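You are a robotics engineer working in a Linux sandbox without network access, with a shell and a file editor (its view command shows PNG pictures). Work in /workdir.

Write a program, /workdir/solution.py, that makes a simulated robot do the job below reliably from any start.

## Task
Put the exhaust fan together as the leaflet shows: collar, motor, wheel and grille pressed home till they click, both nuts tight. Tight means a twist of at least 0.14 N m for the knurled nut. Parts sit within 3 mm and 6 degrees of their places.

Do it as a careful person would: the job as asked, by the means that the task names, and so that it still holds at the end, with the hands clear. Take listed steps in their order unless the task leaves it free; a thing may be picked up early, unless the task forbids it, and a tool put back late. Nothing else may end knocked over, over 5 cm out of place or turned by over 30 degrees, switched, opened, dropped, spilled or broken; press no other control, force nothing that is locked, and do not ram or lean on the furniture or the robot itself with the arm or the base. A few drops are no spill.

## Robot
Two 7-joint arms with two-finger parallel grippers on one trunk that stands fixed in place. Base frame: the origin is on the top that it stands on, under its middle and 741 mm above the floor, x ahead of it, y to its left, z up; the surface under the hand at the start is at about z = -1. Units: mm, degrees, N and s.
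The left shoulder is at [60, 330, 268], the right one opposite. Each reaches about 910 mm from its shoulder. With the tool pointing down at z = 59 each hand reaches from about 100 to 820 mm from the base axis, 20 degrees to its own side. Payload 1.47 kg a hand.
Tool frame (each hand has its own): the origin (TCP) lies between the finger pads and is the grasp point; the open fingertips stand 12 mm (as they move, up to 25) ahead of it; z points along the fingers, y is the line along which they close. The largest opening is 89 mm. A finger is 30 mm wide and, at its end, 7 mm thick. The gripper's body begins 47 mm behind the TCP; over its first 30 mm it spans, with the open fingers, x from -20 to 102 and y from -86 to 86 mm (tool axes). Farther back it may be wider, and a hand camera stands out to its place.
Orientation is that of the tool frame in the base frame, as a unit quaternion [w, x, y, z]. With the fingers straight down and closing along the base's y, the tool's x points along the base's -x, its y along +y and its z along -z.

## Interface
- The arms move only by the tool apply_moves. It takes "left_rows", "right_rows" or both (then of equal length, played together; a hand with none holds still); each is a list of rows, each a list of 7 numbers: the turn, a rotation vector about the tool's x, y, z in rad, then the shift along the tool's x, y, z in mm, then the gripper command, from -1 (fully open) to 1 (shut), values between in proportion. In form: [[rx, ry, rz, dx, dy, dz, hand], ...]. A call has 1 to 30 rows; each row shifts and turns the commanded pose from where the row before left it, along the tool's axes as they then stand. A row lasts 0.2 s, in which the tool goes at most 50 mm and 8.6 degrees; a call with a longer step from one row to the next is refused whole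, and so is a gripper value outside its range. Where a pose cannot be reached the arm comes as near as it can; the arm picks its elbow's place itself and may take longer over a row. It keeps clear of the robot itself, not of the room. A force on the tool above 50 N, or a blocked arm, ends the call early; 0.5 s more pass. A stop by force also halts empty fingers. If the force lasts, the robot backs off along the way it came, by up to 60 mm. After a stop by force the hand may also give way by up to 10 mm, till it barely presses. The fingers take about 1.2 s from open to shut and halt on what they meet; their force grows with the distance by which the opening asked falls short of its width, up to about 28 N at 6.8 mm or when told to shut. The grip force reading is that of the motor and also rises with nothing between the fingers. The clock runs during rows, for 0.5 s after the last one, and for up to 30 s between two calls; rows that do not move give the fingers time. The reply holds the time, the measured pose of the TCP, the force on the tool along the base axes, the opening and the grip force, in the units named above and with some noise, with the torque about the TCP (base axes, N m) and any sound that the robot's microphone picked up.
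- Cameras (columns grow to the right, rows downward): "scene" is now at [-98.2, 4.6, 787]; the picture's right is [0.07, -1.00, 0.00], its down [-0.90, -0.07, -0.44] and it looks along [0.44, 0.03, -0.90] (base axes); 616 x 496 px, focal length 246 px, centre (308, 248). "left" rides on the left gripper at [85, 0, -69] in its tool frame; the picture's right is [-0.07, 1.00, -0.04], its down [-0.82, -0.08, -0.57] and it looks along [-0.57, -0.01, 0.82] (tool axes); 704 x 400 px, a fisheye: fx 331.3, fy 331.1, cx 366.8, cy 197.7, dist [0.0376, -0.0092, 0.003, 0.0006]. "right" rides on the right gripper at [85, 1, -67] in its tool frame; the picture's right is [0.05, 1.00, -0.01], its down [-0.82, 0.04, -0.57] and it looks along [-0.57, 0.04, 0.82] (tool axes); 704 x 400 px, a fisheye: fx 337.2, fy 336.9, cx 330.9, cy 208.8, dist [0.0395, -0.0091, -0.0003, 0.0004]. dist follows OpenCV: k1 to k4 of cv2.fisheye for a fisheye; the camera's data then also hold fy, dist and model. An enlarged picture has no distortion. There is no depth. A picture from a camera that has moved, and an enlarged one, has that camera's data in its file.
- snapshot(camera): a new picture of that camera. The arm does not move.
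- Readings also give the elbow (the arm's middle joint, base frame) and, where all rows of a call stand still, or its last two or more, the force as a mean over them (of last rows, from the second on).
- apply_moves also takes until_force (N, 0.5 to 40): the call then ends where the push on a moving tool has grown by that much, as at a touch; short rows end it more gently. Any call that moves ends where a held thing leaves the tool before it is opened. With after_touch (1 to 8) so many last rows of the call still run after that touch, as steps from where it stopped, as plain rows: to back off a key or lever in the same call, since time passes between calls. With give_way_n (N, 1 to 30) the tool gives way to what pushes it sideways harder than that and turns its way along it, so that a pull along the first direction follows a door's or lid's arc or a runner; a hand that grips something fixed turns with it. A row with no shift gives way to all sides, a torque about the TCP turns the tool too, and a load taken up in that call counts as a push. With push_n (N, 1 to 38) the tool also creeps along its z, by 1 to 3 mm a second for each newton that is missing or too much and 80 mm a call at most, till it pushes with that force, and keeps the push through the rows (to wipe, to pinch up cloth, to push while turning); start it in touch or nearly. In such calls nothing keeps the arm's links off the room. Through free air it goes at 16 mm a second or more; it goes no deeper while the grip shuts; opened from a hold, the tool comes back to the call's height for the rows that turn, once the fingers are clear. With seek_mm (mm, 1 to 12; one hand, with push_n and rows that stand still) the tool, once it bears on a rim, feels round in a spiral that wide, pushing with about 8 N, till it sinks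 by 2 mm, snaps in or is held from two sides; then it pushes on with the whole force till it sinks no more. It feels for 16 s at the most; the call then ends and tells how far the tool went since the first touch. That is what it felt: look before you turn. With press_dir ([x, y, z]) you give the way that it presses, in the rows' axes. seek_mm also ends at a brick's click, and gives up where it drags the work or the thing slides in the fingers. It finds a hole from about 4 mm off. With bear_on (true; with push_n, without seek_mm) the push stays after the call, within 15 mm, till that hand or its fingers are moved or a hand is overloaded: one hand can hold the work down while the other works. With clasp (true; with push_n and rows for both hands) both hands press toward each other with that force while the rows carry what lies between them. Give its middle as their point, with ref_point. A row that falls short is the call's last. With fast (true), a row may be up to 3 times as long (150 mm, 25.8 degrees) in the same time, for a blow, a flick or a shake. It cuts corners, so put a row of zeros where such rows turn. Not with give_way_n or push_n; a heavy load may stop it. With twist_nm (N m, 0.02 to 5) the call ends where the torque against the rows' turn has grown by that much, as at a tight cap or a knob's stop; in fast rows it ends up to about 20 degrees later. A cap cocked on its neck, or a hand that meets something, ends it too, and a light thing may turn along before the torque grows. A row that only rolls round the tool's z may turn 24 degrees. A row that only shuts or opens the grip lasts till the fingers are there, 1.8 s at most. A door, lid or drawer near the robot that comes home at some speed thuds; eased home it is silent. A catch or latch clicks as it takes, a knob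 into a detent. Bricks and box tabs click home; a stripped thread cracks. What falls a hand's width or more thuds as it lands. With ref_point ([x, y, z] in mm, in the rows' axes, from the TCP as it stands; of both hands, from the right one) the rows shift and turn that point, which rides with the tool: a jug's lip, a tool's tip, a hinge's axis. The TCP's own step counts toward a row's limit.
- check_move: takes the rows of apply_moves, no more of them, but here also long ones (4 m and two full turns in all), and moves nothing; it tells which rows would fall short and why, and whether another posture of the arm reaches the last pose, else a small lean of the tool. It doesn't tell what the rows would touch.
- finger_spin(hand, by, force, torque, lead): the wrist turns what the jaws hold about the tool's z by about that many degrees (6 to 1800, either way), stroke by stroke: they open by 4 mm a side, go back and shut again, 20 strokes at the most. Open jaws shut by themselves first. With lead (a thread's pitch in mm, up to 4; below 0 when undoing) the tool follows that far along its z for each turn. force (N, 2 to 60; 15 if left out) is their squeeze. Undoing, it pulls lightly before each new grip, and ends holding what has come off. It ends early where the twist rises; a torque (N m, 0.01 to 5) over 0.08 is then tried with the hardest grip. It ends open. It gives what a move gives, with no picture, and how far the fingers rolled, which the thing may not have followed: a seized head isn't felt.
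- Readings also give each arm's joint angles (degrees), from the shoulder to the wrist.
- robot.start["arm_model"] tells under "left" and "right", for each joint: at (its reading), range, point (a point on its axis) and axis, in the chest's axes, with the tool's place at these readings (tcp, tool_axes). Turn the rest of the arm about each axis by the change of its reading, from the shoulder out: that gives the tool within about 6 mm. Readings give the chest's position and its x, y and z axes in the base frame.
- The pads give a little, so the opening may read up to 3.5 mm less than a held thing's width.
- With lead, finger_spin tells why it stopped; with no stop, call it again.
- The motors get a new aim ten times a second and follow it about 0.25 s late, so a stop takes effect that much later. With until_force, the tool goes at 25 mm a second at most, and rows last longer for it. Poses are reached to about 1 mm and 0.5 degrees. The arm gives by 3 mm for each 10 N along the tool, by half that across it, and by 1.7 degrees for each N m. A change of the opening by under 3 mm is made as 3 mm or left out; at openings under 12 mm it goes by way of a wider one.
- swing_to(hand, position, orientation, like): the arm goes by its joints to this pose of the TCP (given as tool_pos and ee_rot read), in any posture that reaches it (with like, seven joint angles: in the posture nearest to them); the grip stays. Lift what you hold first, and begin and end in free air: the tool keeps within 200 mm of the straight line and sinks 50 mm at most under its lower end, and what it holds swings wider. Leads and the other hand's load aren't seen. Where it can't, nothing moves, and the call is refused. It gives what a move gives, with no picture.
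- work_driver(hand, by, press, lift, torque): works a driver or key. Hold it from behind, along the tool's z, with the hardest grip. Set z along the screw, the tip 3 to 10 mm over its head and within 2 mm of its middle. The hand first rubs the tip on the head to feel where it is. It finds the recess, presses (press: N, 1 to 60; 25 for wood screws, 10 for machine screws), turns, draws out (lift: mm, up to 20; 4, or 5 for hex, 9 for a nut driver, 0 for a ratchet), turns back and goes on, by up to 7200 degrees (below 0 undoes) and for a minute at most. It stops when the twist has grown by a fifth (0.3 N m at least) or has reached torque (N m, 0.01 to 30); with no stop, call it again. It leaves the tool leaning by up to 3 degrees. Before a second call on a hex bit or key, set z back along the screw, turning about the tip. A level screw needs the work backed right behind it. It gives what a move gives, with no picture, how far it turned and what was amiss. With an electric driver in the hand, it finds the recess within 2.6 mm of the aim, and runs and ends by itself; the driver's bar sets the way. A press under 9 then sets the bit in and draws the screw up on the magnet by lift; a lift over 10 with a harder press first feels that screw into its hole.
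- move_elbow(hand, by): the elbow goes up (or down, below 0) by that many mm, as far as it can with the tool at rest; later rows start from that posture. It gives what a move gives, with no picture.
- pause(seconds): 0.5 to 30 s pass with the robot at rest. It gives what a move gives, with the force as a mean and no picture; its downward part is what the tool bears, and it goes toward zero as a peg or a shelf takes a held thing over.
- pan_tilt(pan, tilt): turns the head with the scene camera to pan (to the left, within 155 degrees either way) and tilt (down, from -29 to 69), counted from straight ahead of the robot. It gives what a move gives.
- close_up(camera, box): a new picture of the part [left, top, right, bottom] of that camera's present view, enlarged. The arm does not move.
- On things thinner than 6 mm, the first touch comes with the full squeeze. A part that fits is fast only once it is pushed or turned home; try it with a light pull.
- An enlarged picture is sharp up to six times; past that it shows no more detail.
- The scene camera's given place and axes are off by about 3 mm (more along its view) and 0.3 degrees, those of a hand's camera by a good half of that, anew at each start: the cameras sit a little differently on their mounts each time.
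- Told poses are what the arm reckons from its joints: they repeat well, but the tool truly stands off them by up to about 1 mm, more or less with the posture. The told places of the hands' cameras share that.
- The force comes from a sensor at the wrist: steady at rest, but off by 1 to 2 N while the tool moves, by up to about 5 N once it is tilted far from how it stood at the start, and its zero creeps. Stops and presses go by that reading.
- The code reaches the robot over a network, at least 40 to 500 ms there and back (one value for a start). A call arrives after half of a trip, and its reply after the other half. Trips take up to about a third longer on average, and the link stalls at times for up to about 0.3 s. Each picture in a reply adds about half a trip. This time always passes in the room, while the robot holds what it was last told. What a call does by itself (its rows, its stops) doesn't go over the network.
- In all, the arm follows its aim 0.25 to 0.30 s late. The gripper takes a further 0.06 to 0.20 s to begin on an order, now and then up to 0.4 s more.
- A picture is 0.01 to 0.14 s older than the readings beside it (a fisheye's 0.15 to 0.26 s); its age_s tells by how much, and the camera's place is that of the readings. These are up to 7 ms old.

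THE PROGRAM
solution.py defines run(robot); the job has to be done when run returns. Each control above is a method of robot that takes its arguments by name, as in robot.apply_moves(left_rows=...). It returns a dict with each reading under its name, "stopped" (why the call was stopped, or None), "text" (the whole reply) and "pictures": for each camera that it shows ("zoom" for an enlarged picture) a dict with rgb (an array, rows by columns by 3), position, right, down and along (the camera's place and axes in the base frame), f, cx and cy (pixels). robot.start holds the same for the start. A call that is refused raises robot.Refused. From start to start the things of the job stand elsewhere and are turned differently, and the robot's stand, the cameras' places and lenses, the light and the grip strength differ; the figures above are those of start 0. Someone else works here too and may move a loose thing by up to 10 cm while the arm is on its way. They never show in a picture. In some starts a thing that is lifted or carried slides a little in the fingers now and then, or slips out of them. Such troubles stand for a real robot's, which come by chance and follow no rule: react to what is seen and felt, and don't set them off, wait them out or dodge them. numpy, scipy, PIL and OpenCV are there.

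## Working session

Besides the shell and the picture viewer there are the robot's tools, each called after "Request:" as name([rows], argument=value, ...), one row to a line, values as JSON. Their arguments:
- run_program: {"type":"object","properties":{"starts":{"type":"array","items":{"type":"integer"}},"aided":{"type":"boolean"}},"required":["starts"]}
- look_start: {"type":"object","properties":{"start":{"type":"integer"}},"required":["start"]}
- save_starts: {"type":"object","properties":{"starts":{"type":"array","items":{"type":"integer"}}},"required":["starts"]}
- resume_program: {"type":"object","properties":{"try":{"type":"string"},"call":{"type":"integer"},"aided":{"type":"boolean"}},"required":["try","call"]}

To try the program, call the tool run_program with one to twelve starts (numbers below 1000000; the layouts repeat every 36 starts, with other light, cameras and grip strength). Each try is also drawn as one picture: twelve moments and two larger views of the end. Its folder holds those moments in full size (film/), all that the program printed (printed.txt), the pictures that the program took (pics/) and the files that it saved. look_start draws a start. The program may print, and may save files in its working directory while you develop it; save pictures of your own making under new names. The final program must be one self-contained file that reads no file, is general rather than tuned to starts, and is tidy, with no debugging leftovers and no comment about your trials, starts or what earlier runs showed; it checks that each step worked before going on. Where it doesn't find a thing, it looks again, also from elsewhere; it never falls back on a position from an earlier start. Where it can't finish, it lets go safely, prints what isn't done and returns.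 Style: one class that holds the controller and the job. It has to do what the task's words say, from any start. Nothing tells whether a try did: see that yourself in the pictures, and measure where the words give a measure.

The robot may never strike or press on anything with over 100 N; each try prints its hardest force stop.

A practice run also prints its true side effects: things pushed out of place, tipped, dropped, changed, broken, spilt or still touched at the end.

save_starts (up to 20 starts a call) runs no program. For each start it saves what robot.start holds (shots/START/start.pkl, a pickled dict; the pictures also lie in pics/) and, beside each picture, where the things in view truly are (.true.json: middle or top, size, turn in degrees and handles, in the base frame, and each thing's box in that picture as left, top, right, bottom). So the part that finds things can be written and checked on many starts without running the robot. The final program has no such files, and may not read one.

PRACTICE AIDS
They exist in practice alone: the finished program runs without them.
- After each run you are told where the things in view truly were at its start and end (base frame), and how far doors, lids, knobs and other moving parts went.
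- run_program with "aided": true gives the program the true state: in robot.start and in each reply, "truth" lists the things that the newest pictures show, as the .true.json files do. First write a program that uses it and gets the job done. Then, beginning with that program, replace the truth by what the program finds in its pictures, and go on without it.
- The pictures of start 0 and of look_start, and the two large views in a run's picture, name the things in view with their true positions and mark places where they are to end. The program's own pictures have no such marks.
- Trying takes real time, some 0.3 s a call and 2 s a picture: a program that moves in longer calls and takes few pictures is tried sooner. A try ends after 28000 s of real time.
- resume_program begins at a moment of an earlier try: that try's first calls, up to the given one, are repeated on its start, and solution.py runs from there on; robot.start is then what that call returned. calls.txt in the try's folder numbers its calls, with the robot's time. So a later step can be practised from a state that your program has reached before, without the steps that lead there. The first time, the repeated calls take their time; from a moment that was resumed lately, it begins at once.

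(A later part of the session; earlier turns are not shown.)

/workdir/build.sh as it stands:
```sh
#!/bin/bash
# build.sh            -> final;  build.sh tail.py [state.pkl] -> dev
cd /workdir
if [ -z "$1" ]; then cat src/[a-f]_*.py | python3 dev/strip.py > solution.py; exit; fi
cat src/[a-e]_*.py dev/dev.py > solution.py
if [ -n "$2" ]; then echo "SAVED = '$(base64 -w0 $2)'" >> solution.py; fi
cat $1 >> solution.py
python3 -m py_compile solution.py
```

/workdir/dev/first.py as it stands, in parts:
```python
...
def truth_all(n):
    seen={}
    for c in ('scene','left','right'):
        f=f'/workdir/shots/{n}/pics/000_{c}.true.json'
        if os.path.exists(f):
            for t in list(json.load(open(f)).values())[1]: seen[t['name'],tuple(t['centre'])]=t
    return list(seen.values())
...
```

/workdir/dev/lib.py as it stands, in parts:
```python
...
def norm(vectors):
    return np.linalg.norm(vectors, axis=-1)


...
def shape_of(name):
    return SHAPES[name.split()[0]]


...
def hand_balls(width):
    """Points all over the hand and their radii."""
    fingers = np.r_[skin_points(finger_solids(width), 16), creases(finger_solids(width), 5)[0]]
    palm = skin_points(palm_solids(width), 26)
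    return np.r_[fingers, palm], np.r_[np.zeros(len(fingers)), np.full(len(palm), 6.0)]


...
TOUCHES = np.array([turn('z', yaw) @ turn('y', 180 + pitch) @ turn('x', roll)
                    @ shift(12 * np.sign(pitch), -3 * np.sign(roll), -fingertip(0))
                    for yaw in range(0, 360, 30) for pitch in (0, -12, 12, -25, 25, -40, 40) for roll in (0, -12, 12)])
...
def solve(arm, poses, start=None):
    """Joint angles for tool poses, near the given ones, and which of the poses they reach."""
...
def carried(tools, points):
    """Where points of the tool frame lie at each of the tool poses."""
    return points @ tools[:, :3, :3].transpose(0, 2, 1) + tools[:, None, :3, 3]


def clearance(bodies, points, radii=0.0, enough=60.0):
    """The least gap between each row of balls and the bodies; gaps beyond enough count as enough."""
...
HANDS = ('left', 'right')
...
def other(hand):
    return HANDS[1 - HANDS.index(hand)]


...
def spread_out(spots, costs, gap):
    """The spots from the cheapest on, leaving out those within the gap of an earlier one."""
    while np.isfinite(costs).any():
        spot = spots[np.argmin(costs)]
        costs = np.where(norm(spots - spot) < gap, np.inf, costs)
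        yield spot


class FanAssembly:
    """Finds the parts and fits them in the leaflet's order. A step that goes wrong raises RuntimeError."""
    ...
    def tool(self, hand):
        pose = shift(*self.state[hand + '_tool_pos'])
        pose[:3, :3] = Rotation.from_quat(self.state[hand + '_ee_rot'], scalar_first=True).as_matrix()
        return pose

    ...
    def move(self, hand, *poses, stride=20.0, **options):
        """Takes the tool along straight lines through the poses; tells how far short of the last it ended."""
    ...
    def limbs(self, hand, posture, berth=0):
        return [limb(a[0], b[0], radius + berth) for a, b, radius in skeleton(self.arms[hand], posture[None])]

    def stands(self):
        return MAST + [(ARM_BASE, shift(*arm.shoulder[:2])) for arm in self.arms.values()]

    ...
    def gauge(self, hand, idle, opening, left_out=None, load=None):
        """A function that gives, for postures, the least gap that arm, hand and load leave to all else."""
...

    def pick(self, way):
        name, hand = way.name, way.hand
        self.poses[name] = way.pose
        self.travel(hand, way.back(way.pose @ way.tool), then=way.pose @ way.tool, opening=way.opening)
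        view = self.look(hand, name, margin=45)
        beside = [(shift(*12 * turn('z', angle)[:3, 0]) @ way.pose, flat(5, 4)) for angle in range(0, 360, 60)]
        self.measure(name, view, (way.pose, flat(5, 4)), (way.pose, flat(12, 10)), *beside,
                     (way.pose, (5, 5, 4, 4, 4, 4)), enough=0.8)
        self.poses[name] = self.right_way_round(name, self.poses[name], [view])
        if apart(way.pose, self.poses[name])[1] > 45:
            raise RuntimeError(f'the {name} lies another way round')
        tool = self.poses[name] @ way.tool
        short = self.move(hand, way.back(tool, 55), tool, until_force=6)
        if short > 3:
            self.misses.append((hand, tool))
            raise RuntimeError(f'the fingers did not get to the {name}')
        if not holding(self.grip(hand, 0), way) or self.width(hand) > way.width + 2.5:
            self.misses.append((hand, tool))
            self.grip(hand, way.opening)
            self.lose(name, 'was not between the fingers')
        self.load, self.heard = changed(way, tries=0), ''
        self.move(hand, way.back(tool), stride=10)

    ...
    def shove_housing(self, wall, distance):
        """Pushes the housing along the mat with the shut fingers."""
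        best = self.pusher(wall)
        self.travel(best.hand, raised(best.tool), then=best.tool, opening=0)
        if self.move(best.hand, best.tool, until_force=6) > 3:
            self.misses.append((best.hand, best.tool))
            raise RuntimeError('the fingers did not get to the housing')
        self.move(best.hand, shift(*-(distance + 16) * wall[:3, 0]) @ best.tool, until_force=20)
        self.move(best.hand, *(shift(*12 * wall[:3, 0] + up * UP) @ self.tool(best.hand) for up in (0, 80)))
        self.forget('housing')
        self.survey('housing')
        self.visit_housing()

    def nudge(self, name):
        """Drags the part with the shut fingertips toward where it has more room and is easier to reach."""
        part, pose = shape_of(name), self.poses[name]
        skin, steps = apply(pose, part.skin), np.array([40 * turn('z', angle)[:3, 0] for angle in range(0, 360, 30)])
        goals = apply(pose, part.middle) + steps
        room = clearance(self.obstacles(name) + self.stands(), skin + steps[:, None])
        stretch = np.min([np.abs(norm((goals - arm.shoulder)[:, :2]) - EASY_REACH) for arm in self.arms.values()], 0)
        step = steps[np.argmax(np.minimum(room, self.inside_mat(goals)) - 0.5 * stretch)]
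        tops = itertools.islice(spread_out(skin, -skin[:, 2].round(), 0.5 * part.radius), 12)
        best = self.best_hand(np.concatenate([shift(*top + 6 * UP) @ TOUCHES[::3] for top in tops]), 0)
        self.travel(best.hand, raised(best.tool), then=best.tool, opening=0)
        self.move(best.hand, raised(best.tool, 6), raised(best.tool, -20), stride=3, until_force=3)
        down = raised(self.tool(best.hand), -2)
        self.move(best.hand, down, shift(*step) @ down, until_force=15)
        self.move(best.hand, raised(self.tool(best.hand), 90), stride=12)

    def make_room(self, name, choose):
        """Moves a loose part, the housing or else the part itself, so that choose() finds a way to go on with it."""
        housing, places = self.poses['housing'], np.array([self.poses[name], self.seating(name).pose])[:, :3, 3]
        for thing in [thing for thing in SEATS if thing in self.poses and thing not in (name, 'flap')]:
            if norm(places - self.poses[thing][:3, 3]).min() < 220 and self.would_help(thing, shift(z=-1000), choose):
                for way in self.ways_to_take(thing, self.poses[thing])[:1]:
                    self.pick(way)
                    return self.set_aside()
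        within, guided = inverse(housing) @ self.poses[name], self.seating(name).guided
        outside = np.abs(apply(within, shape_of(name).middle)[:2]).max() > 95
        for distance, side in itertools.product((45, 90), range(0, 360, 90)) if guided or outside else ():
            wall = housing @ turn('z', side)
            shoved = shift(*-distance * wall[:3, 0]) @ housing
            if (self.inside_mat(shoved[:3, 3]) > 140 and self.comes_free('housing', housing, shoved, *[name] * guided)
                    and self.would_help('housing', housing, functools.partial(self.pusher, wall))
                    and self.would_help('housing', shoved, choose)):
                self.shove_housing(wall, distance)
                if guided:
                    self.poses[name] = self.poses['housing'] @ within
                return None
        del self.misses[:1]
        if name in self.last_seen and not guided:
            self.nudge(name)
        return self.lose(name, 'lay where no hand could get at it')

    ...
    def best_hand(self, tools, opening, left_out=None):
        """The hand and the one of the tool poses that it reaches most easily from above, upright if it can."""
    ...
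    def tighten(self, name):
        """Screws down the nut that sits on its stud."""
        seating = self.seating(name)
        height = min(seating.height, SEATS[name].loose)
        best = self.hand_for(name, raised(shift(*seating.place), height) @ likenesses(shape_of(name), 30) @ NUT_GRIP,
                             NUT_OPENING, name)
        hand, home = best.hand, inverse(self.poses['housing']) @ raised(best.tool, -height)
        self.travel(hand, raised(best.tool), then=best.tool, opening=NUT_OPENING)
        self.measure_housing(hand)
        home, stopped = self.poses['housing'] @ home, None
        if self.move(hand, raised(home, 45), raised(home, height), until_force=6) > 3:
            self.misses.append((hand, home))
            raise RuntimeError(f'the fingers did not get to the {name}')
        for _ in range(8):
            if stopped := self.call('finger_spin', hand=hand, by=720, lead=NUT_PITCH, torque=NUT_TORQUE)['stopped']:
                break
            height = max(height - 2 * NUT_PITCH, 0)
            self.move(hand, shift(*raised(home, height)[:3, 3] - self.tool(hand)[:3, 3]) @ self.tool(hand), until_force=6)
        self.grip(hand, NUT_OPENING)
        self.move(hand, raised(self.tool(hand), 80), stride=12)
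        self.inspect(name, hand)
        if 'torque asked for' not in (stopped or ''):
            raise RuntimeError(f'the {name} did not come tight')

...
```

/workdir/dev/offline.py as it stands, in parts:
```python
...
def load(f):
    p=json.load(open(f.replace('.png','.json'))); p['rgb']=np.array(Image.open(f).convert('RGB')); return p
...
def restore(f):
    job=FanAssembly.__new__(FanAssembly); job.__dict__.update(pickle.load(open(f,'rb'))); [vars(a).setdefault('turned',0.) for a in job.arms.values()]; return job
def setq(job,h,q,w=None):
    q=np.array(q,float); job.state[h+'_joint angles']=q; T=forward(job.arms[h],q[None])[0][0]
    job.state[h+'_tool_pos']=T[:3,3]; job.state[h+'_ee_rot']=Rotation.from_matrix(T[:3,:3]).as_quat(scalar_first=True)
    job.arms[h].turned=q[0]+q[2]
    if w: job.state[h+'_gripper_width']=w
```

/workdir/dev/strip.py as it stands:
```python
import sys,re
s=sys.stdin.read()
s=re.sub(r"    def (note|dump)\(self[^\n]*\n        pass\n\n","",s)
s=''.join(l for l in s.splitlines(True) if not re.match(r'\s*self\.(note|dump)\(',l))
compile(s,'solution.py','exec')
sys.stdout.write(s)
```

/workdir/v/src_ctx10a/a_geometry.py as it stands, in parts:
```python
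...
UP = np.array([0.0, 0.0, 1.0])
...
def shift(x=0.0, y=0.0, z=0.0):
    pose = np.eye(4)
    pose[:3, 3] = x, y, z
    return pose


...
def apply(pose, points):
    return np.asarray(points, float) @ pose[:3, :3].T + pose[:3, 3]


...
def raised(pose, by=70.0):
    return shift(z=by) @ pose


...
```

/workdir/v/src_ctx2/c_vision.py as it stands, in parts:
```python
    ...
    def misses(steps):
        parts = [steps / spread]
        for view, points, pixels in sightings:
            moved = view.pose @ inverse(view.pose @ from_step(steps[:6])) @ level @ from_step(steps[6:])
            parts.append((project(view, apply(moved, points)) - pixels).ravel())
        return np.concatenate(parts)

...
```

View /workdir/v/m.png

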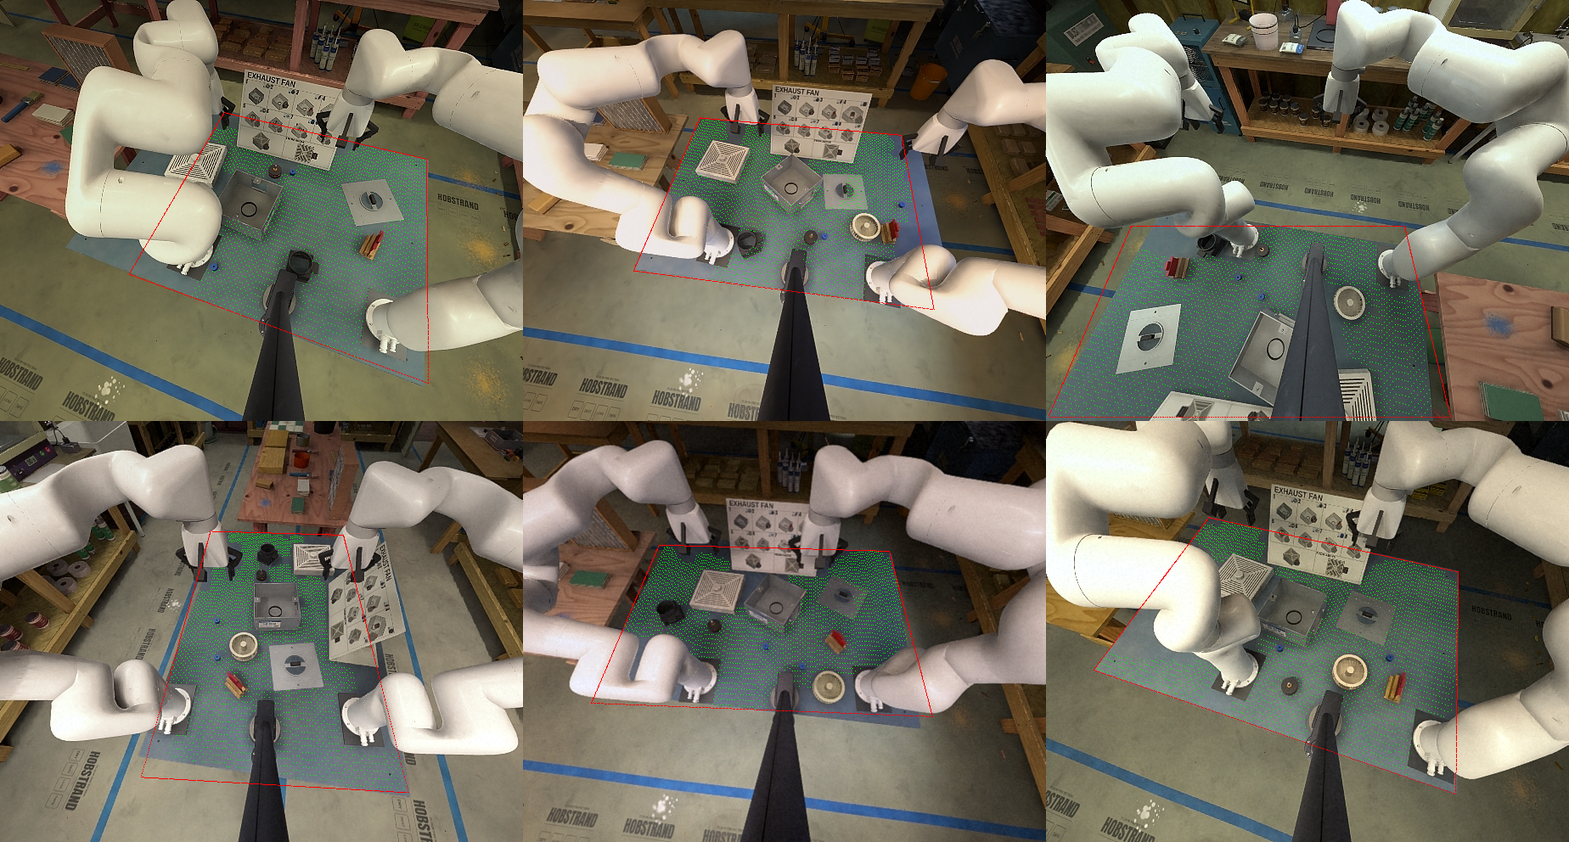

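```bash
cd /workdir && ./lg 053_start1009 220 | grep -v "search\|cpu" | sed -n '/nut 2_0/,$p' | head -70; ls runs/053_start1009/*.pkl; grep -n "ARM_BASE\|^MAST\|^TOUCHES\|^STEEPEST" src/*.py
```

```text
== state 396 nut 2_0
 RAISED in swing_to swing_to was refused: it found no way there; nothing moved 883.4 [ 316.7 -201.5 334.9] None
 RAISED in swing_to swing_to was refused: it found no way there; nothing moved 885.2 [ 189.5 -170.7 217.9] None
 RAISED in swing_to swing_to was refused: it found no way there; nothing moved 886.7 [ 124.3 -193.9 163.6] None
410 895.7 apply r [72.3,-240.8,100.2] F[-1.1,0.0,0.8] w0.0/22.1 uf3
411 896.9 apply r [72.3,-240.8,100.2] F[-1.2,0.1,0.5] w0.0/22.2 uf3
 TROUBLE the nut 2 lay where no hand could get at it
== state 414 nut 2_1
 RAISED in swing_to swing_to was refused: it found no way there; nothing moved 922.4 [ 133.2 -201.1 336.1] None
 RAISED in swing_to swing_to was refused: it found no way there; nothing moved 931.4 [ 105.8 -182.1 217. ] None
 RAISED in swing_to swing_to was refused: it found no way there; nothing moved 933.0 [ 84.6 -202.3 160.7] None
432 942.2 apply r [68.4,-238.8,101.0] F[-0.5,0.0,0.6] w0.0/23.1 uf3
433 943.4 apply r [68.4,-238.8,101.0] F[-0.7,0.1,0.7] w0.0/22.8 uf3
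 TROUBLE the nut 2 lay where no hand could get at it
== state 436 nut 2_2
 RAISED in swing_to swing_to was refused: it found no way there; nothing moved 969.2 [ 136.3 -201.9 336.2] None
 RAISED in swing_to swing_to was refused: it found no way there; nothing moved 978.5 [ 107.6 -182.8 217.6] None
 RAISED in swing_to swing_to was refused: it found no way there; nothing moved 980.0 [ 85.5 -201.3 161.1] None
454 988.8 apply r [68.9,-238.9,102.1] F[-0.8,0.3,0.9] w0.0/23.0 uf3
455 990.1 apply r [68.9,-238.9,102.1] F[-0.8,0.4,0.6] w0.0/22.9 uf3
 TROUBLE the nut 2 lay where no hand could get at it
== state 458 nut 2_3
 RAISED in swing_to swing_to was refused: it found no way there; nothing moved 1016.1 [ 136.6 -202.6 336.5] None
 RAISED in swing_to swing_to was refused: it found no way there; nothing moved 1030.0 [ 102. -182.5 217.5] None
 RAISED in swing_to swing_to was refused: it found no way there; nothing moved 1031.5 [ 78.1 -202.7 161.6] None
475 1033.3 apply r [61.1,-237.3,117.7] F[-0.8,0.2,0.5] w0.0/22.6 right hand out of reach, approached as far as the arm can: row 4 (row 4: the arm would meet the robot's body; short by 5.0 mm and 2.0 degrees)
 TROUBLE the right arm was stopped on its way
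== state 476 nut 2_4
 RAISED in swing_to swing_to was refused: it found no way there; nothing moved 1059.7 [ 294.7 -160.4 333.6] None
 RAISED in swing_to swing_to was refused: it found no way there; nothing moved 1061.3 [ 151.9 -144.2 216.4] None
 RAISED in swing_to swing_to was refused: it found no way there; nothing moved 1062.9 [ 92.5 -181.5 162.4] None
488 1064.9 apply r [58.2,-237.3,117.1] F[-1.1,0.0,0.5] w0.0/22.9 right hand out of reach, approached as far as the arm can: row 5 (row 5: the arm would meet the robot's body; short by 4.0 mm and 1.0 degrees)
489 1071.7 apply r [58.2,-237.6,102.1] F[-0.8,0.2,0.5] w0.0/22.4 uf3
490 1073.0 apply r [58.2,-237.6,102.1] F[-0.9,0.1,0.5] w0.0/22.7 uf3
 TROUBLE the nut 2 lay where no hand could get at it
== state 493 nut 2_5
 RAISED in swing_to swing_to was refused: it found no way there; nothing moved 1099.0 [ 132.6 -201.3 336.2] None
 RAISED in swing_to swing_to was refused: it found no way there; nothing moved 1108.2 [ 105.6 -182.1 217.8] None
 RAISED in swing_to swing_to was refused: it found no way there; nothing moved 1109.7 [ 84.7 -202.3 161.7] None
511 1118.6 apply r [69.2,-239.2,101.1] F[-1.3,0.0,0.5] w0.0/22.3 uf3
512 1119.7 apply r [69.2,-239.2,101.1] F[-1.3,0.0,0.8] w0.0/22.6 uf3
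 TROUBLE the nut 2 lay where no hand could get at it
runs/053_start1009/state_008_collar_0.pkl
runs/053_start1009/state_065_collar_1.pkl
runs/053_start1009/state_086_collar_2.pkl
runs/053_start1009/state_102_collar_3.pkl
runs/053_start1009/state_158_flap_0.pkl
runs/053_start1009/state_190_motor_0.pkl
runs/053_start1009/state_239_wheel_0.pkl
runs/053_start1009/state_256_wheel_1.pkl
runs/053_start1009/state_307_plate_0.pkl
runs/053_start1009/state_341_nut1_0.pkl
runs/053_start1009/state_396_nut2_0.pkl
runs/053_start1009/state_414_nut2_1.pkl
runs/053_start1009/state_436_nut2_2.pkl
runs/053_start1009/state_458_nut2_3.pkl
runs/053_start1009/state_476_nut2_4.pkl
runs/053_start1009/state_493_nut2_5.pkl
src/d_arm.py:46:STEEPEST = 64
src/d_arm.py:48:TOUCHES = np.array([turn('z', yaw) @ turn('y', 180 + pitch) @ turn('x', roll)
src/d_arm.py:254:MAST = [([tube(55, (-10, 62)), box((-118, 66), 20, (84, 104)), tube(36, (62, 84))], np.eye(4)),
src/d_arm.py:256:ARM_BASE = [box(75, 75, (-15, 0)), tube(63, (0, 15)), tube(48, (0, 230)), box((-115, 0), 28, (0, 70))]
src/e_job.py:164:        return MAST + [(ARM_BASE, shift(*arm.shoulder[:2])) for arm in self.arms.values()]
```

```bash
cd /workdir && cat src/d_arm.py
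```

```text
# ---------------------------------------------------------------- the robot's body

FULL_OPENING = 89.0
TUCKED = np.array([0, -25, 0, 66, 0, 139, 0])


def fingertip(width):
    """How far the fingertips stand ahead of the TCP at this opening."""
    return np.sqrt(55.0 ** 2 - (width / 2 - 9.0) ** 2) - 30.0


def finger_solids(width):
    tip, inner = fingertip(width), width / 2
    return [solid for s in SIDES for solid in (
        box(15, (s * inner, s * (inner + 7)), (tip - 7.4, tip)),
        box(15, (s * inner, s * (inner + 12.7)), (tip - 38, tip - 7.4)))]


def palm_solids(width):
    """The finger joints, the gripper's body and the camera on its bracket."""
    tip, inner = fingertip(width), width / 2
    return [box(21, 42, (-77, -47)), box(38, 52, (-150, -77)), box((66, 104), 20, (-100, -50)),
            box((38, 95), 12, (-150, -100))] + [solid for s in SIDES for solid in (
                box(15, (s * inner, s * (inner + 25)), (tip - 52, tip - 38)),
                box(17, (s * (inner + 12), s * max(inner + 42, 58)), (-95, tip - 52)))]


@functools.cache
def hand_balls(width):
    """Points all over the hand and their radii."""
    fingers = np.r_[skin_points(finger_solids(width), 16), creases(finger_solids(width), 5)[0]]
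    palm = skin_points(palm_solids(width), 26)
    return np.r_[fingers, palm], np.r_[np.zeros(len(fingers)), np.full(len(palm), 6.0)]


# The outline of the open fingers, as a hand's camera sees it.
FINGER_OUTLINE = shape([line for s in SIDES for line in (
    box((-14.35, -14.35), (44.45 * s, 44.45 * s), (-23.6, 7.4)), box((-11.4, 13.3), (44.45 * s, 44.45 * s), (10.4, 10.4)),
    box((17.3, 17.3), (46.5 * s, 50.6 * s), (10.9, 10.9)), box((17.3, 17.3), (50.6 * s, 50.6 * s), (-6.6, 10.4)))], 0.5)

# Where a handle may lie on the pads, as (off their middle, behind their tips), the firmest first.
PAD_SPOTS = [(0, 14), (0, 11), (5, 11), (-5, 11), (0, 8), (6, 8), (-6, 8), (7, 5), (-7, 5), (0, 3.8),
             (10, 7), (-10, 7), (10, 4), (-10, 4), (13, 5), (-13, 5), (13, 2.5), (-13, 2.5)]
STEEPEST = 64
# Tool poses at which the lowest edge of the shut fingertips is at the origin.
TOUCHES = np.array([turn('z', yaw) @ turn('y', 180 + pitch) @ turn('x', roll)
                    @ shift(12 * np.sign(pitch), -3 * np.sign(roll), -fingertip(0))
                    for yaw in range(0, 360, 30) for pitch in (0, -12, 12, -25, 25, -40, 40) for roll in (0, -12, 12)])


@functools.cache
def grips(name):
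    """The ways to grip a part, leaving out those that differ by a likeness; each with its tool poses in the part's frame."""
    found, part = [], [(shape_of(name).hull, np.eye(4))]
    for place in HANDLES[name.split()[0]]:
        opening = min(round(place.width + 14), FULL_OPENING)
        hand = np.r_[hand_balls(opening)[0], creases(finger_solids(place.width + 5) + palm_solids(opening)[:1], 3)[0]]
        for frame, pitch in itertools.product(place.frames, range(0, 360, 15)):
            tools = np.array([frame @ turn('y', pitch) @ shift(x, 0, z - fingertip(place.width)) for x, z in PAD_SPOTS])
            free = clearance(part, carried(tools, hand), 1.9 + 3 * (hand[:, 2] < -45), 1.0) > 0
            if free.any():
                found.append(SimpleNamespace(tools=tools[free], costs=place.cost + (np.flatnonzero(free) / 12) ** 3,
                                             width=place.width, opening=opening))
    return found


def holds(name, pose):
    """The ways to grip a part from above where it lies, with the fingers clear of what it lies on.

    Each grip is given with its firmest pad spot; for a part that lies upside down, with its three firmest.
    """
    part, found = shape_of(name), []
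    floor, count = apply(pose, part.points)[:, 2].min(), 3 if lean(pose[:3, 2]) > 160 else 1
    for (kind, grip), angle in itertools.product(enumerate(grips(name)), range(0, 360, part.repeat or 15)):
        lying, tools = pose @ turn('z', angle % 180), turn('z', angle - angle % 180) @ grip.tools
        first = lying @ tools[0]
        if lean(-first[:3, 2]) < STEEPEST and (abs(first[2, 1]) < 0.14 or part.repeat and abs(first[2, 1]) < 0.75):
            for spot in np.flatnonzero(lowest_tips(lying @ tools, grip.width) > floor + 1.5)[:count]:
                found.append(SimpleNamespace(name=name, kind=(kind, spot), tool=tools[spot], width=grip.width,
                                             opening=grip.opening, cost=grip.costs[spot], pose=lying))
    return found


def can_rest(hold, rest):
    """Whether a part that is held so can be set down in that way of lying."""
    tool = rest @ hold.tool
    return lean(-tool[:3, 2]) < STEEPEST and abs(tool[2, 1]) < 0.2 and lowest_tips(tool[None], hold.width)[0] > -5


def slides_off(hold, direction):
    """Whether the open hand can leave the part in a direction that is given in the part's frame."""
    points = apply(hold.tool, hand_balls(hold.opening)[0]) + np.arange(9, 80, 9)[:, None, None] * direction
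    return clearance([(shape_of(hold.name).hull, np.eye(4))], points, enough=1.0).min() > 0.5


def lowest_tips(tools, width):
    corners = np.array([(15 * a, (width / 2 + 10) * b, fingertip(width)) for a in SIDES for b in SIDES])
    return carried(tools, corners)[..., 2].min(1)


def limb(start, end, radius):
    """A cylinder from one point to another, as (solids, pose)."""
    length = norm(end - start)
    pose = shift(*start) @ turn('z', heading(end - start)) @ turn('y', lean((end - start) / length))
    return [tube(radius, (-0.7 * radius, length + 0.7 * radius))], pose


def make_arm(model, chest):
    tool = shift(*model['tcp'])
    tool[:3, :3] = Rotation.from_matrix(np.transpose(model['tool_axes'])).as_matrix()
    axes = np.array(model['axis']) @ chest[:3, :3].T
    low, high = np.array(model['range']).T
    points = apply(chest, model['point'])
    return SimpleNamespace(at=np.array(model['at']), points=points, axes=axes / norm(axes)[:, None],
                           tool=chest @ tool, low=low, high=high, shoulder=points[0], sense=np.sign(axes[0, 2]), turned=0.0)


def forward(arm, angles):
    """Tool poses, joint points and joint axes for rows of joint angles."""
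    moved = np.tile(np.eye(4), (len(angles), 1, 1))
    points, axes = [], []
    for point, axis, change in zip(arm.points, arm.axes, np.radians(angles - arm.at).T):
        points.append(moved[:, :3, :3] @ point + moved[:, :3, 3])
        axes.append(moved[:, :3, :3] @ axis)
        twist = np.zeros((4, 4))
        twist[:3, :3] = [[0, -axis[2], axis[1]], [axis[2], 0, -axis[0]], [-axis[1], axis[0], 0]]
        twist[:3, 3] = -twist[:3, :3] @ point
        moved = moved @ (np.eye(4) + np.sin(change)[:, None, None] * twist
                         + (1 - np.cos(change))[:, None, None] * (twist @ twist))
    return moved @ arm.tool, np.stack(points, 1), np.stack(axes, 1)


def elbow_up(arm, poses):
    """First guesses of joint angles: the arm in an upright plane through the wrist, turned there the shorter way round."""
    reach = poses[:, :3, 3] - 247 * poses[:, :3, 2] - arm.shoulder
    bearing = heading(reach.T)
    yaw = np.degrees(np.arctan2(poses[:, 1, 0] + poses[:, 0, 1], poses[:, 0, 0] - poses[:, 1, 1]))
    turned = arm.turned + wrap(arm.sense * bearing - arm.turned)
    turned = np.where(np.abs(turned) > 230, wrap(turned), turned)
    angles = np.tile([0.0, -10, 0, 120, 0, 70, 0], (len(poses), 1))
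    angles[:, 0], angles[:, 6] = np.clip(turned, -152, 152), arm.sense * wrap(bearing - yaw)
    angles[:, 2] = turned - angles[:, 0]
    return angles


def solve(arm, poses, start=None):
    """Joint angles for tool poses, near the given ones, and which of the poses they reach."""
    poses = np.asarray(poses)
    angles = elbow_up(arm, poses) if start is None else np.array(np.broadcast_to(start, (len(poses), 7)), float)
    low, high = np.maximum(arm.low + 3, [-180, -100, -180, 30, -180, -180, -180]), arm.high - 3
    ease = np.array([1, 1, 0.25, 1, 1, 1, 1])
    busy = np.arange(len(poses))
    for _ in range(45):
        tools, points, axes = forward(arm, angles[busy])
        miss = np.c_[(poses[busy, :3, 3] - tools[:, :3, 3]) / 300,
                     Rotation.from_matrix(poses[busy, :3, :3] @ tools[:, :3, :3].transpose(0, 2, 1)).as_rotvec()]
        effect = np.concatenate([np.cross(axes, tools[:, None, :3, 3] - points) / 300, axes], 2) * ease[:, None]
        left = np.abs(miss).max(1) > 5e-4
        busy, miss, effect = busy[left], miss[left], effect[left]
        if not len(busy):
            break
        change = ease * (effect @ np.linalg.solve(effect.transpose(0, 2, 1) @ effect + 5e-4 * np.eye(6),
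                                                  miss[..., None]))[..., 0]
        change *= np.minimum(1, 0.35 / np.abs(change).max(1, keepdims=True))
        angles[busy] = np.clip(angles[busy] + np.degrees(change), low, high)
    return angles, ~np.isin(np.arange(len(poses)), busy)


def strain(arm, angles):
    """A cost for postures that are near a joint's end, near full stretch or twisted."""
    room = np.minimum(angles - arm.low, arm.high - angles)
    near_end = (np.maximum(0, 1 - room / [25, 25, 25, 14, 25, 25, 35]) ** 2).sum(-1)
    return (6 * near_end + 3 * np.maximum(0, 1 - (angles[..., 3] - 28) / 30) ** 2
            + (angles[..., 2] / 60) ** 2 + 0.3 * (angles[..., 6] / 175) ** 2)


def length(start, end):
    """About how far the arm sweeps from one posture to another."""
    return norm((end - start) * [8, 8, 8, 7, 4, 4, 2])


def wander(start, goal, home, free):
    """A way between two postures, found by growing random trees from both; None where they do not meet."""
    trees, random, models = ([[start]], [[goal]]), np.random.default_rng(0), np.array([start, goal, home, TUCKED])

    def grow(tree, target, steps):
        way = tree[np.argmin(length(np.array([way[-1] for way in tree]), target))]
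        for posture in np.linspace(way[-1], target, int(length(way[-1], target) / 130) + 2)[1:steps + 1]:
            if not free(way[-1], posture):
                break
            tree.append(way := [*way, posture])
        return way

    for count in range(600):
        target = random.dirichlet([0.4] * 4) @ models + random.normal(size=7) * [20, 6, 6, 6, 6, 6, 60]
        target[0] = random.uniform(*np.sort(models[:2, 0]) + [-30, 30])
        one = grow(trees[count % 2], np.clip(target, -170, 170), 3)
        two = grow(trees[1 - count % 2], one[-1], 40)
        if length(one[-1], two[-1]) < 1:
            way, short = (one + two[-2::-1])[::1 - count % 2 * 2], [start]
            while len(way) > 1:
                way = way[next(i for i in range(len(way) - 1, 0, -1) if i == 1 or free(way[0], way[i])):]
                short.append(way[0])
            return short
    return None


def skeleton(arm, postures):
    """The arm's links as (start, end, radius), from the shoulder to the wrist, for rows of joint angles."""
    _, points, axes = forward(arm, postures)
    shoulder, _, upper, elbow, wrist, _, flange = points.transpose(1, 0, 2)
    _, inward, up, across, fore, hinge, out = arm.sense * axes.transpose(1, 0, 2)
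    chain = [(shoulder, 54), (shoulder + 68 * inward, 52), (shoulder + 68 * inward + 90 * up, 52),
             (shoulder + 150 * up, 52), (upper, 52), (elbow, 50), (elbow - 68 * across, 48),
             (wrist - 280 * fore - 68 * across, 46), (wrist - 200 * fore, 44), (wrist - 60 * fore, 46),
             (wrist + 45 * hinge, 46), (wrist - 45 * hinge, 46), (flange - 97 * out, 42), (flange, 42)]
    return [(start, end, radius) for (start, radius), (end, _) in zip(chain, chain[1:])]


def arm_balls(links):
    """Balls along the links, and their radii."""
    shares = np.linspace(0.25, 1, 4)[:, None]
    return (np.concatenate([a[:, None] + shares * (b - a)[:, None] for a, b, _ in links], 1),
            np.repeat([radius for _, _, radius in links], len(shares)))


def carried(tools, points):
    """Where points of the tool frame lie at each of the tool poses."""
    return points @ tools[:, :3, :3].transpose(0, 2, 1) + tools[:, None, :3, 3]


def clearance(bodies, points, radii=0.0, enough=60.0):
    """The least gap between each row of balls and the bodies; gaps beyond enough count as enough."""
    radii = np.broadcast_to(radii, points.shape[:-1])
    middles = points.mean(1)
    spans = (norm(points - middles[:, None]) + radii).max(1)
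    least = np.full(len(points), enough)
    for solids, pose in bodies:
        back = inverse(pose)
        low, high = np.min([s.low for s in solids], 0), np.max([s.high for s in solids], 0)
        local = apply(back, middles)
        rows = norm(local - np.clip(local, low, high)) < spans + least
        if rows.any():
            local = apply(back, points[rows])
            gaps = norm(local - np.clip(local, low, high)) - radii[rows]
            near = gaps <= np.maximum(least[rows, None], 0)
            gaps[near] = distance(solids, local[near]) - radii[rows][near]
            least[rows] = np.minimum(least[rows], gaps.min(1))
    return least


MAST = [([tube(55, (-10, 62)), box((-118, 66), 20, (84, 104)), tube(36, (62, 84))], np.eye(4)),
        limb(np.array([-14.0, 0, 100]), np.array([-148.0, 0, 730]), 18)]
ARM_BASE = [box(75, 75, (-15, 0)), tube(63, (0, 15)), tube(48, (0, 230)), box((-115, 0), 28, (0, 70))]
```

```bash
cd /workdir && cat > dev/t17.py <<'E'
from dev.first import *
# how close do parts start to the arm bases / mast?
rows=[]
for d in sorted(glob.glob('shots/*/start.pkl')):
    n=int(d.split('/')[1]); st=pickle.load(open(d,'rb')); self=FanAssembly(SimpleNamespace(start=st))
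    for t in truth_all(n):
        if t['name'] in TN and t['name']!='leaflet':
            c=np.array(t['centre'][:2]); dd=min(norm(c-a.shoulder[:2]) for a in self.arms.values())
            rows.append((round(dd),n,TN[t['name']],c.round().tolist()))
rows.sort(); print(rows[:25]); print(len(set(r[1] for r in rows)))
print([r for r in rows if r[1]==1009])
job=restore('runs/053_start1009/state_414_nut2_1.pkl'); print({k:v[:3,3].round() for k,v in job.poses.items()}, job.last_seen['nut 2'][:3,3], job.arms['right'].shoulder, job.table)
E
python3 -m dev.t17; ls runs/053_start1009/ | head -30; ls runs/053_start1009/film
```

```text
[(97, 33, 'nut', [26.0, 239.0]), (97, 69, 'nut', [26.0, 239.0]), (97, 1005, 'nut', [26.0, 239.0]), (97, 1041, 'nut', [26.0, 239.0]), (97, 1077, 'nut', [26.0, 239.0]), (97, 1113, 'nut', [26.0, 239.0]), (101, 25, 'nut', [147.0, -279.0]), (101, 61, 'nut', [147.0, -279.0]), (101, 1033, 'nut', [147.0, -279.0]), (101, 1069, 'nut', [147.0, -279.0]), (101, 1105, 'nut', [147.0, -279.0]), (106, 1094, 'motor', [83.0, -226.0]), (107, 20, 'nut', [22.0, -230.0]), (107, 56, 'nut', [22.0, -230.0]), (107, 122, 'motor', [83.0, -226.0]), (107, 1028, 'nut', [22.0, -230.0]), (107, 1064, 'nut', [22.0, -230.0]), (107, 1100, 'nut', [22.0, -230.0]), (109, 2, 'motor', [118.0, 237.0]), (109, 1046, 'motor', [118.0, 237.0]), (110, 38, 'motor', [118.0, 237.0]), (110, 1010, 'motor', [118.0, 237.0]), (110, 1082, 'motor', [118.0, 237.0]), (110, 1118, 'motor', [118.0, 237.0]), (111, 14, 'motor', [17.0, 228.0])]
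195
[(113, 1009, 'nut', [107.0, -227.0]), (146, 1009, 'wheel', [198.0, 283.0]), (237, 1009, 'collar', [289.0, -268.0]), (254, 1009, 'nut', [79.0, -77.0]), (275, 1009, 'block', [330.0, -384.0]), (275, 1009, 'flap', [330.0, -383.0]), (344, 1009, 'housing', [244.0, -39.0]), (426, 1009, 'plate', [484.0, -287.0]), (432, 1009, 'grille', [481.0, 425.0]), (437, 1009, 'motor', [478.0, 203.0])]
{'grille': array([479., 427.,  -4.]), 'leaflet': array([567.,  33.,   4.]), 'block': array([ 328., -383.,   -4.]), 'housing': array([276.,  14.,  -4.])} [  62.72 -256.08   -4.09] [  60.  -329.9  267.9] -4.090059256004139
calls.txt
film
film.png
log.txt
o001_housing.jpg
o002_housing.jpg
o003_collar.jpg
o004_collar.jpg
o005_collar.jpg
o006_collar.jpg
o007_collar.jpg
o008_collar.jpg
o009_collar.jpg
o010_housing.jpg
o011_collar.jpg
o012_collar.jpg
o013_housing.jpg
o014_collar.jpg
o015_housing.jpg
o016_collar.jpg
o017_housing.jpg
o018_housing.jpg
o019_collar.jpg
o020_flap.jpg
o021_flap.jpg
o022_housing.jpg
o023_flap.jpg
o024_housing.jpg
o025_flap.jpg
o026_motor.jpg
00_0s.png
01_32s.png
02_112s.png
03_147s.png
04_203s.png
05_256s.png
06_358s.png
07_445s.png
08_550s.png
09_687s.png
10_995s.png
11_1133s.png
```

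```bash
cd /workdir && cat > dev/t17.py <<'E'
from dev.first import *
self=restore('runs/053_start1009/state_414_nut2_1.pkl'); name='nut 2'; self.poses[name]=self.last_seen[name]
for h in HANDS: setq(self,h,self.homes[h])
part, pose = shape_of(name), self.poses[name]; print(pose)
skin=apply(pose, part.skin)
tops = list(itertools.islice(spread_out(skin, -skin[:, 2].round(), 0.5 * part.radius), 12))
tools=np.concatenate([shift(*top + 6 * UP) @ TOUCHES[::3] for top in tops])
self.misses=[]
for i in range(6):
    b=self.best_hand(tools,0); q=solve(self.arms[b.hand],[b.tool])[0]
    print(b.hand,round(b.cost,1),b.tool[:3,3],b.tool[:3,2],b.tool[:3,0],self.gauge(b.hand,self.homes[other(b.hand)],0)(q), clearance(self.limbs('right',self.homes['right'] if b.hand=='left' else q[0])[:3]+self.stands(),carried(np.array([b.tool,raised(b.tool)]),hand_balls(0)[0][hand_balls(0)[1]>0]))); self.misses.append((b.hand,b.tool))
E
python3 -m dev.t17; grep -n "def raised" -A3 src/a_geometry.py;  grep -n "def drawn_back" -A3 src/a_geometry.py; ./lg 053_start1009 260 | sed -n '/^40[5-9] /p;/^41[0-3] /p'; grep -A2 "^40[6-9]\|^41[0-2]" runs/053_start1009/log.txt | cut -c1-250 | head -30
```

```text
[[   1.      0.     -0.     62.72]
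 [  -0.      1.     -0.   -256.08]
 [   0.      0.      1.     -4.09]
 [   0.      0.      0.      1.  ]]
right 9.7 [  71.85 -240.68   45.21] [-0.32 -0.56 -0.77] [ 0.38  0.66 -0.64] [4.67] [33.07 33.07]
left 10.8 [  51.4  -242.4    40.96] [ 0.32 -0.56 -0.77] [-0.38  0.66 -0.64] [1.58] [30.24 25.6 ]
right 12.2 [  48.25 -248.27   45.21] [ 0.32 -0.56 -0.77] [-0.38  0.66 -0.64] [4.07] [26.13 26.13]
left 14.0 [  45.9  -250.62   45.21] [ 0.56 -0.32 -0.77] [-0.66  0.38 -0.64] [2.15] [8.15 8.77]
right 15.6 [  74.19 -243.02   45.21] [-0.56 -0.32 -0.77] [ 0.66  0.38 -0.64] [4.18] [13.38 13.38]
right 18.3 [  45.9  -250.62   45.21] [ 0.56 -0.32 -0.77] [-0.66  0.38 -0.64] [2.16] [8.15 8.77]
71:def raised(pose, by=70.0):
72-    return shift(z=by) @ pose
73-
74-
75:def drawn_back(pose, by=70.0):
76-    return pose @ shift(z=-by)
77-
78-
410 895.7 apply r [72.3,-240.8,100.2] F[-1.1,0.0,0.8] w0.0/22.1 uf3
411 896.9 apply r [72.3,-240.8,100.2] F[-1.2,0.1,0.5] w0.0/22.2 uf3
406 883.4 swing r [316.7,-201.5,334.9] q[23,-20,1,117,3,102,3] dq1 w0.0/22.6  
   RAISED in swing_to swing_to was refused: it found no way there; nothing moved 883.4 [ 316.7 -201.5  334.9] None
407 885.2 swing r [189.5,-170.7,217.9] q[44,-26,2,142,4,93,4] dq2 w0.0/22.9  
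   RAISED in swing_to swing_to was refused: it found no way there; nothing moved 885.2 [ 189.5 -170.7  217.9] None
408 886.7 swing r [124.3,-193.9,163.6] q[55,-28,2,155,5,88,4] dq1 w0.0/22.3  
   RAISED in swing_to swing_to was refused: it found no way there; nothing moved 886.7 [ 124.3 -193.9  163.6] None
409 888.9 apply r [72.5,-240.9,115.0] F[-1.0,0.2,0.3] T[0.01,-0.18,0.09] w0.0/22.9  
410 895.7 apply r [72.3,-240.8,100.2] F[-1.1,0.0,0.8] T[0.08,-0.21,0.09] w0.0/22.1 {'until_force': 3} 
411 896.9 apply r [72.3,-240.8,100.2] F[-1.2,0.1,0.5] T[0.04,-0.21,0.1] w0.0/22.2 {'until_force': 3} 
412 899.6 apply r [72.5,-199.8,100.2] F[-0.5,0.2,0.5] T[0.03,-0.12,0.05] w0.0/22.8 {'until_force': 15} 
413 902.2 apply r [72.6,-200.4,190.4] F[-0.8,0.1,0.5] T[0.04,-0.16,0.07] w0.0/22.8  
   TROUBLE the nut 2 lay where no hand could get at it
```

```bash
cd /workdir && python3 - <<'E'
from dev.ed import *
sub(J,'''    def pick(self, way):
''','''    def approach(self, hand, name, *poses):
        """Takes the fingers to a thing; a pose that they do not get to is shunned from then on."""
        if self.move(hand, *poses, until_force=6) > 3:
            self.misses.append((hand, poses[-1]))
            raise RuntimeError(f'the fingers did not get to the {name}')

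    def pick(self, way):
''')
sub(J,'''        short = self.move(hand, way.back(tool, 55), tool, until_force=6)
        if short > 3:
            self.misses.append((hand, tool))
            raise RuntimeError(f'the fingers did not get to the {name}')
''','''        self.approach(hand, name, way.back(tool, 55), tool)
''')
sub(J,'''        if self.move(best.hand, best.tool, until_force=6) > 3:
            self.misses.append((best.hand, best.tool))
            raise RuntimeError('the fingers did not get to the housing')
''','''        self.approach(best.hand, 'housing', best.tool)
''')
sub(J,'''        self.move(best.hand, raised(best.tool, 6), raised(best.tool, -20), stride=3, until_force=3)
''','''        self.approach(best.hand, name, raised(best.tool, 10))
        self.move(best.hand, raised(best.tool, -20), stride=3, until_force=3)
''')
sub(J,'''        if self.move(hand, raised(home, 45), raised(home, height), until_force=6) > 3:
            self.misses.append((hand, home))
            raise RuntimeError(f'the fingers did not get to the {name}')
''','''        self.approach(hand, name, raised(home, 45), raised(home, height))
''')
sub(J,"del self.misses[:1]","del self.misses[:len(self.misses) // 2]")
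E
./build.sh dev/x3.py && cat dev/x3.py && grep -n "def " dev/dev.py
```

```text
ATTEMPTS = 6
def run(robot):
    j=Dev(robot)
    try:
        if SAVED:
            for name in SEATS:
                if name not in j.fitted: j.install(name)
        else: j.run()
    except Exception: j.log(traceback.format_exc()); print('EXC')
    import resource; j.log('END cpu', round(time.process_time()), 'MB', resource.getrusage(0).ru_maxrss >> 10)
10:    def __init__(self, robot):
19:    def log(self, *a):
21:    def dump(self, tag):
27:    def call(self, control, **a):
41:    def note(self, kind, *a):
```

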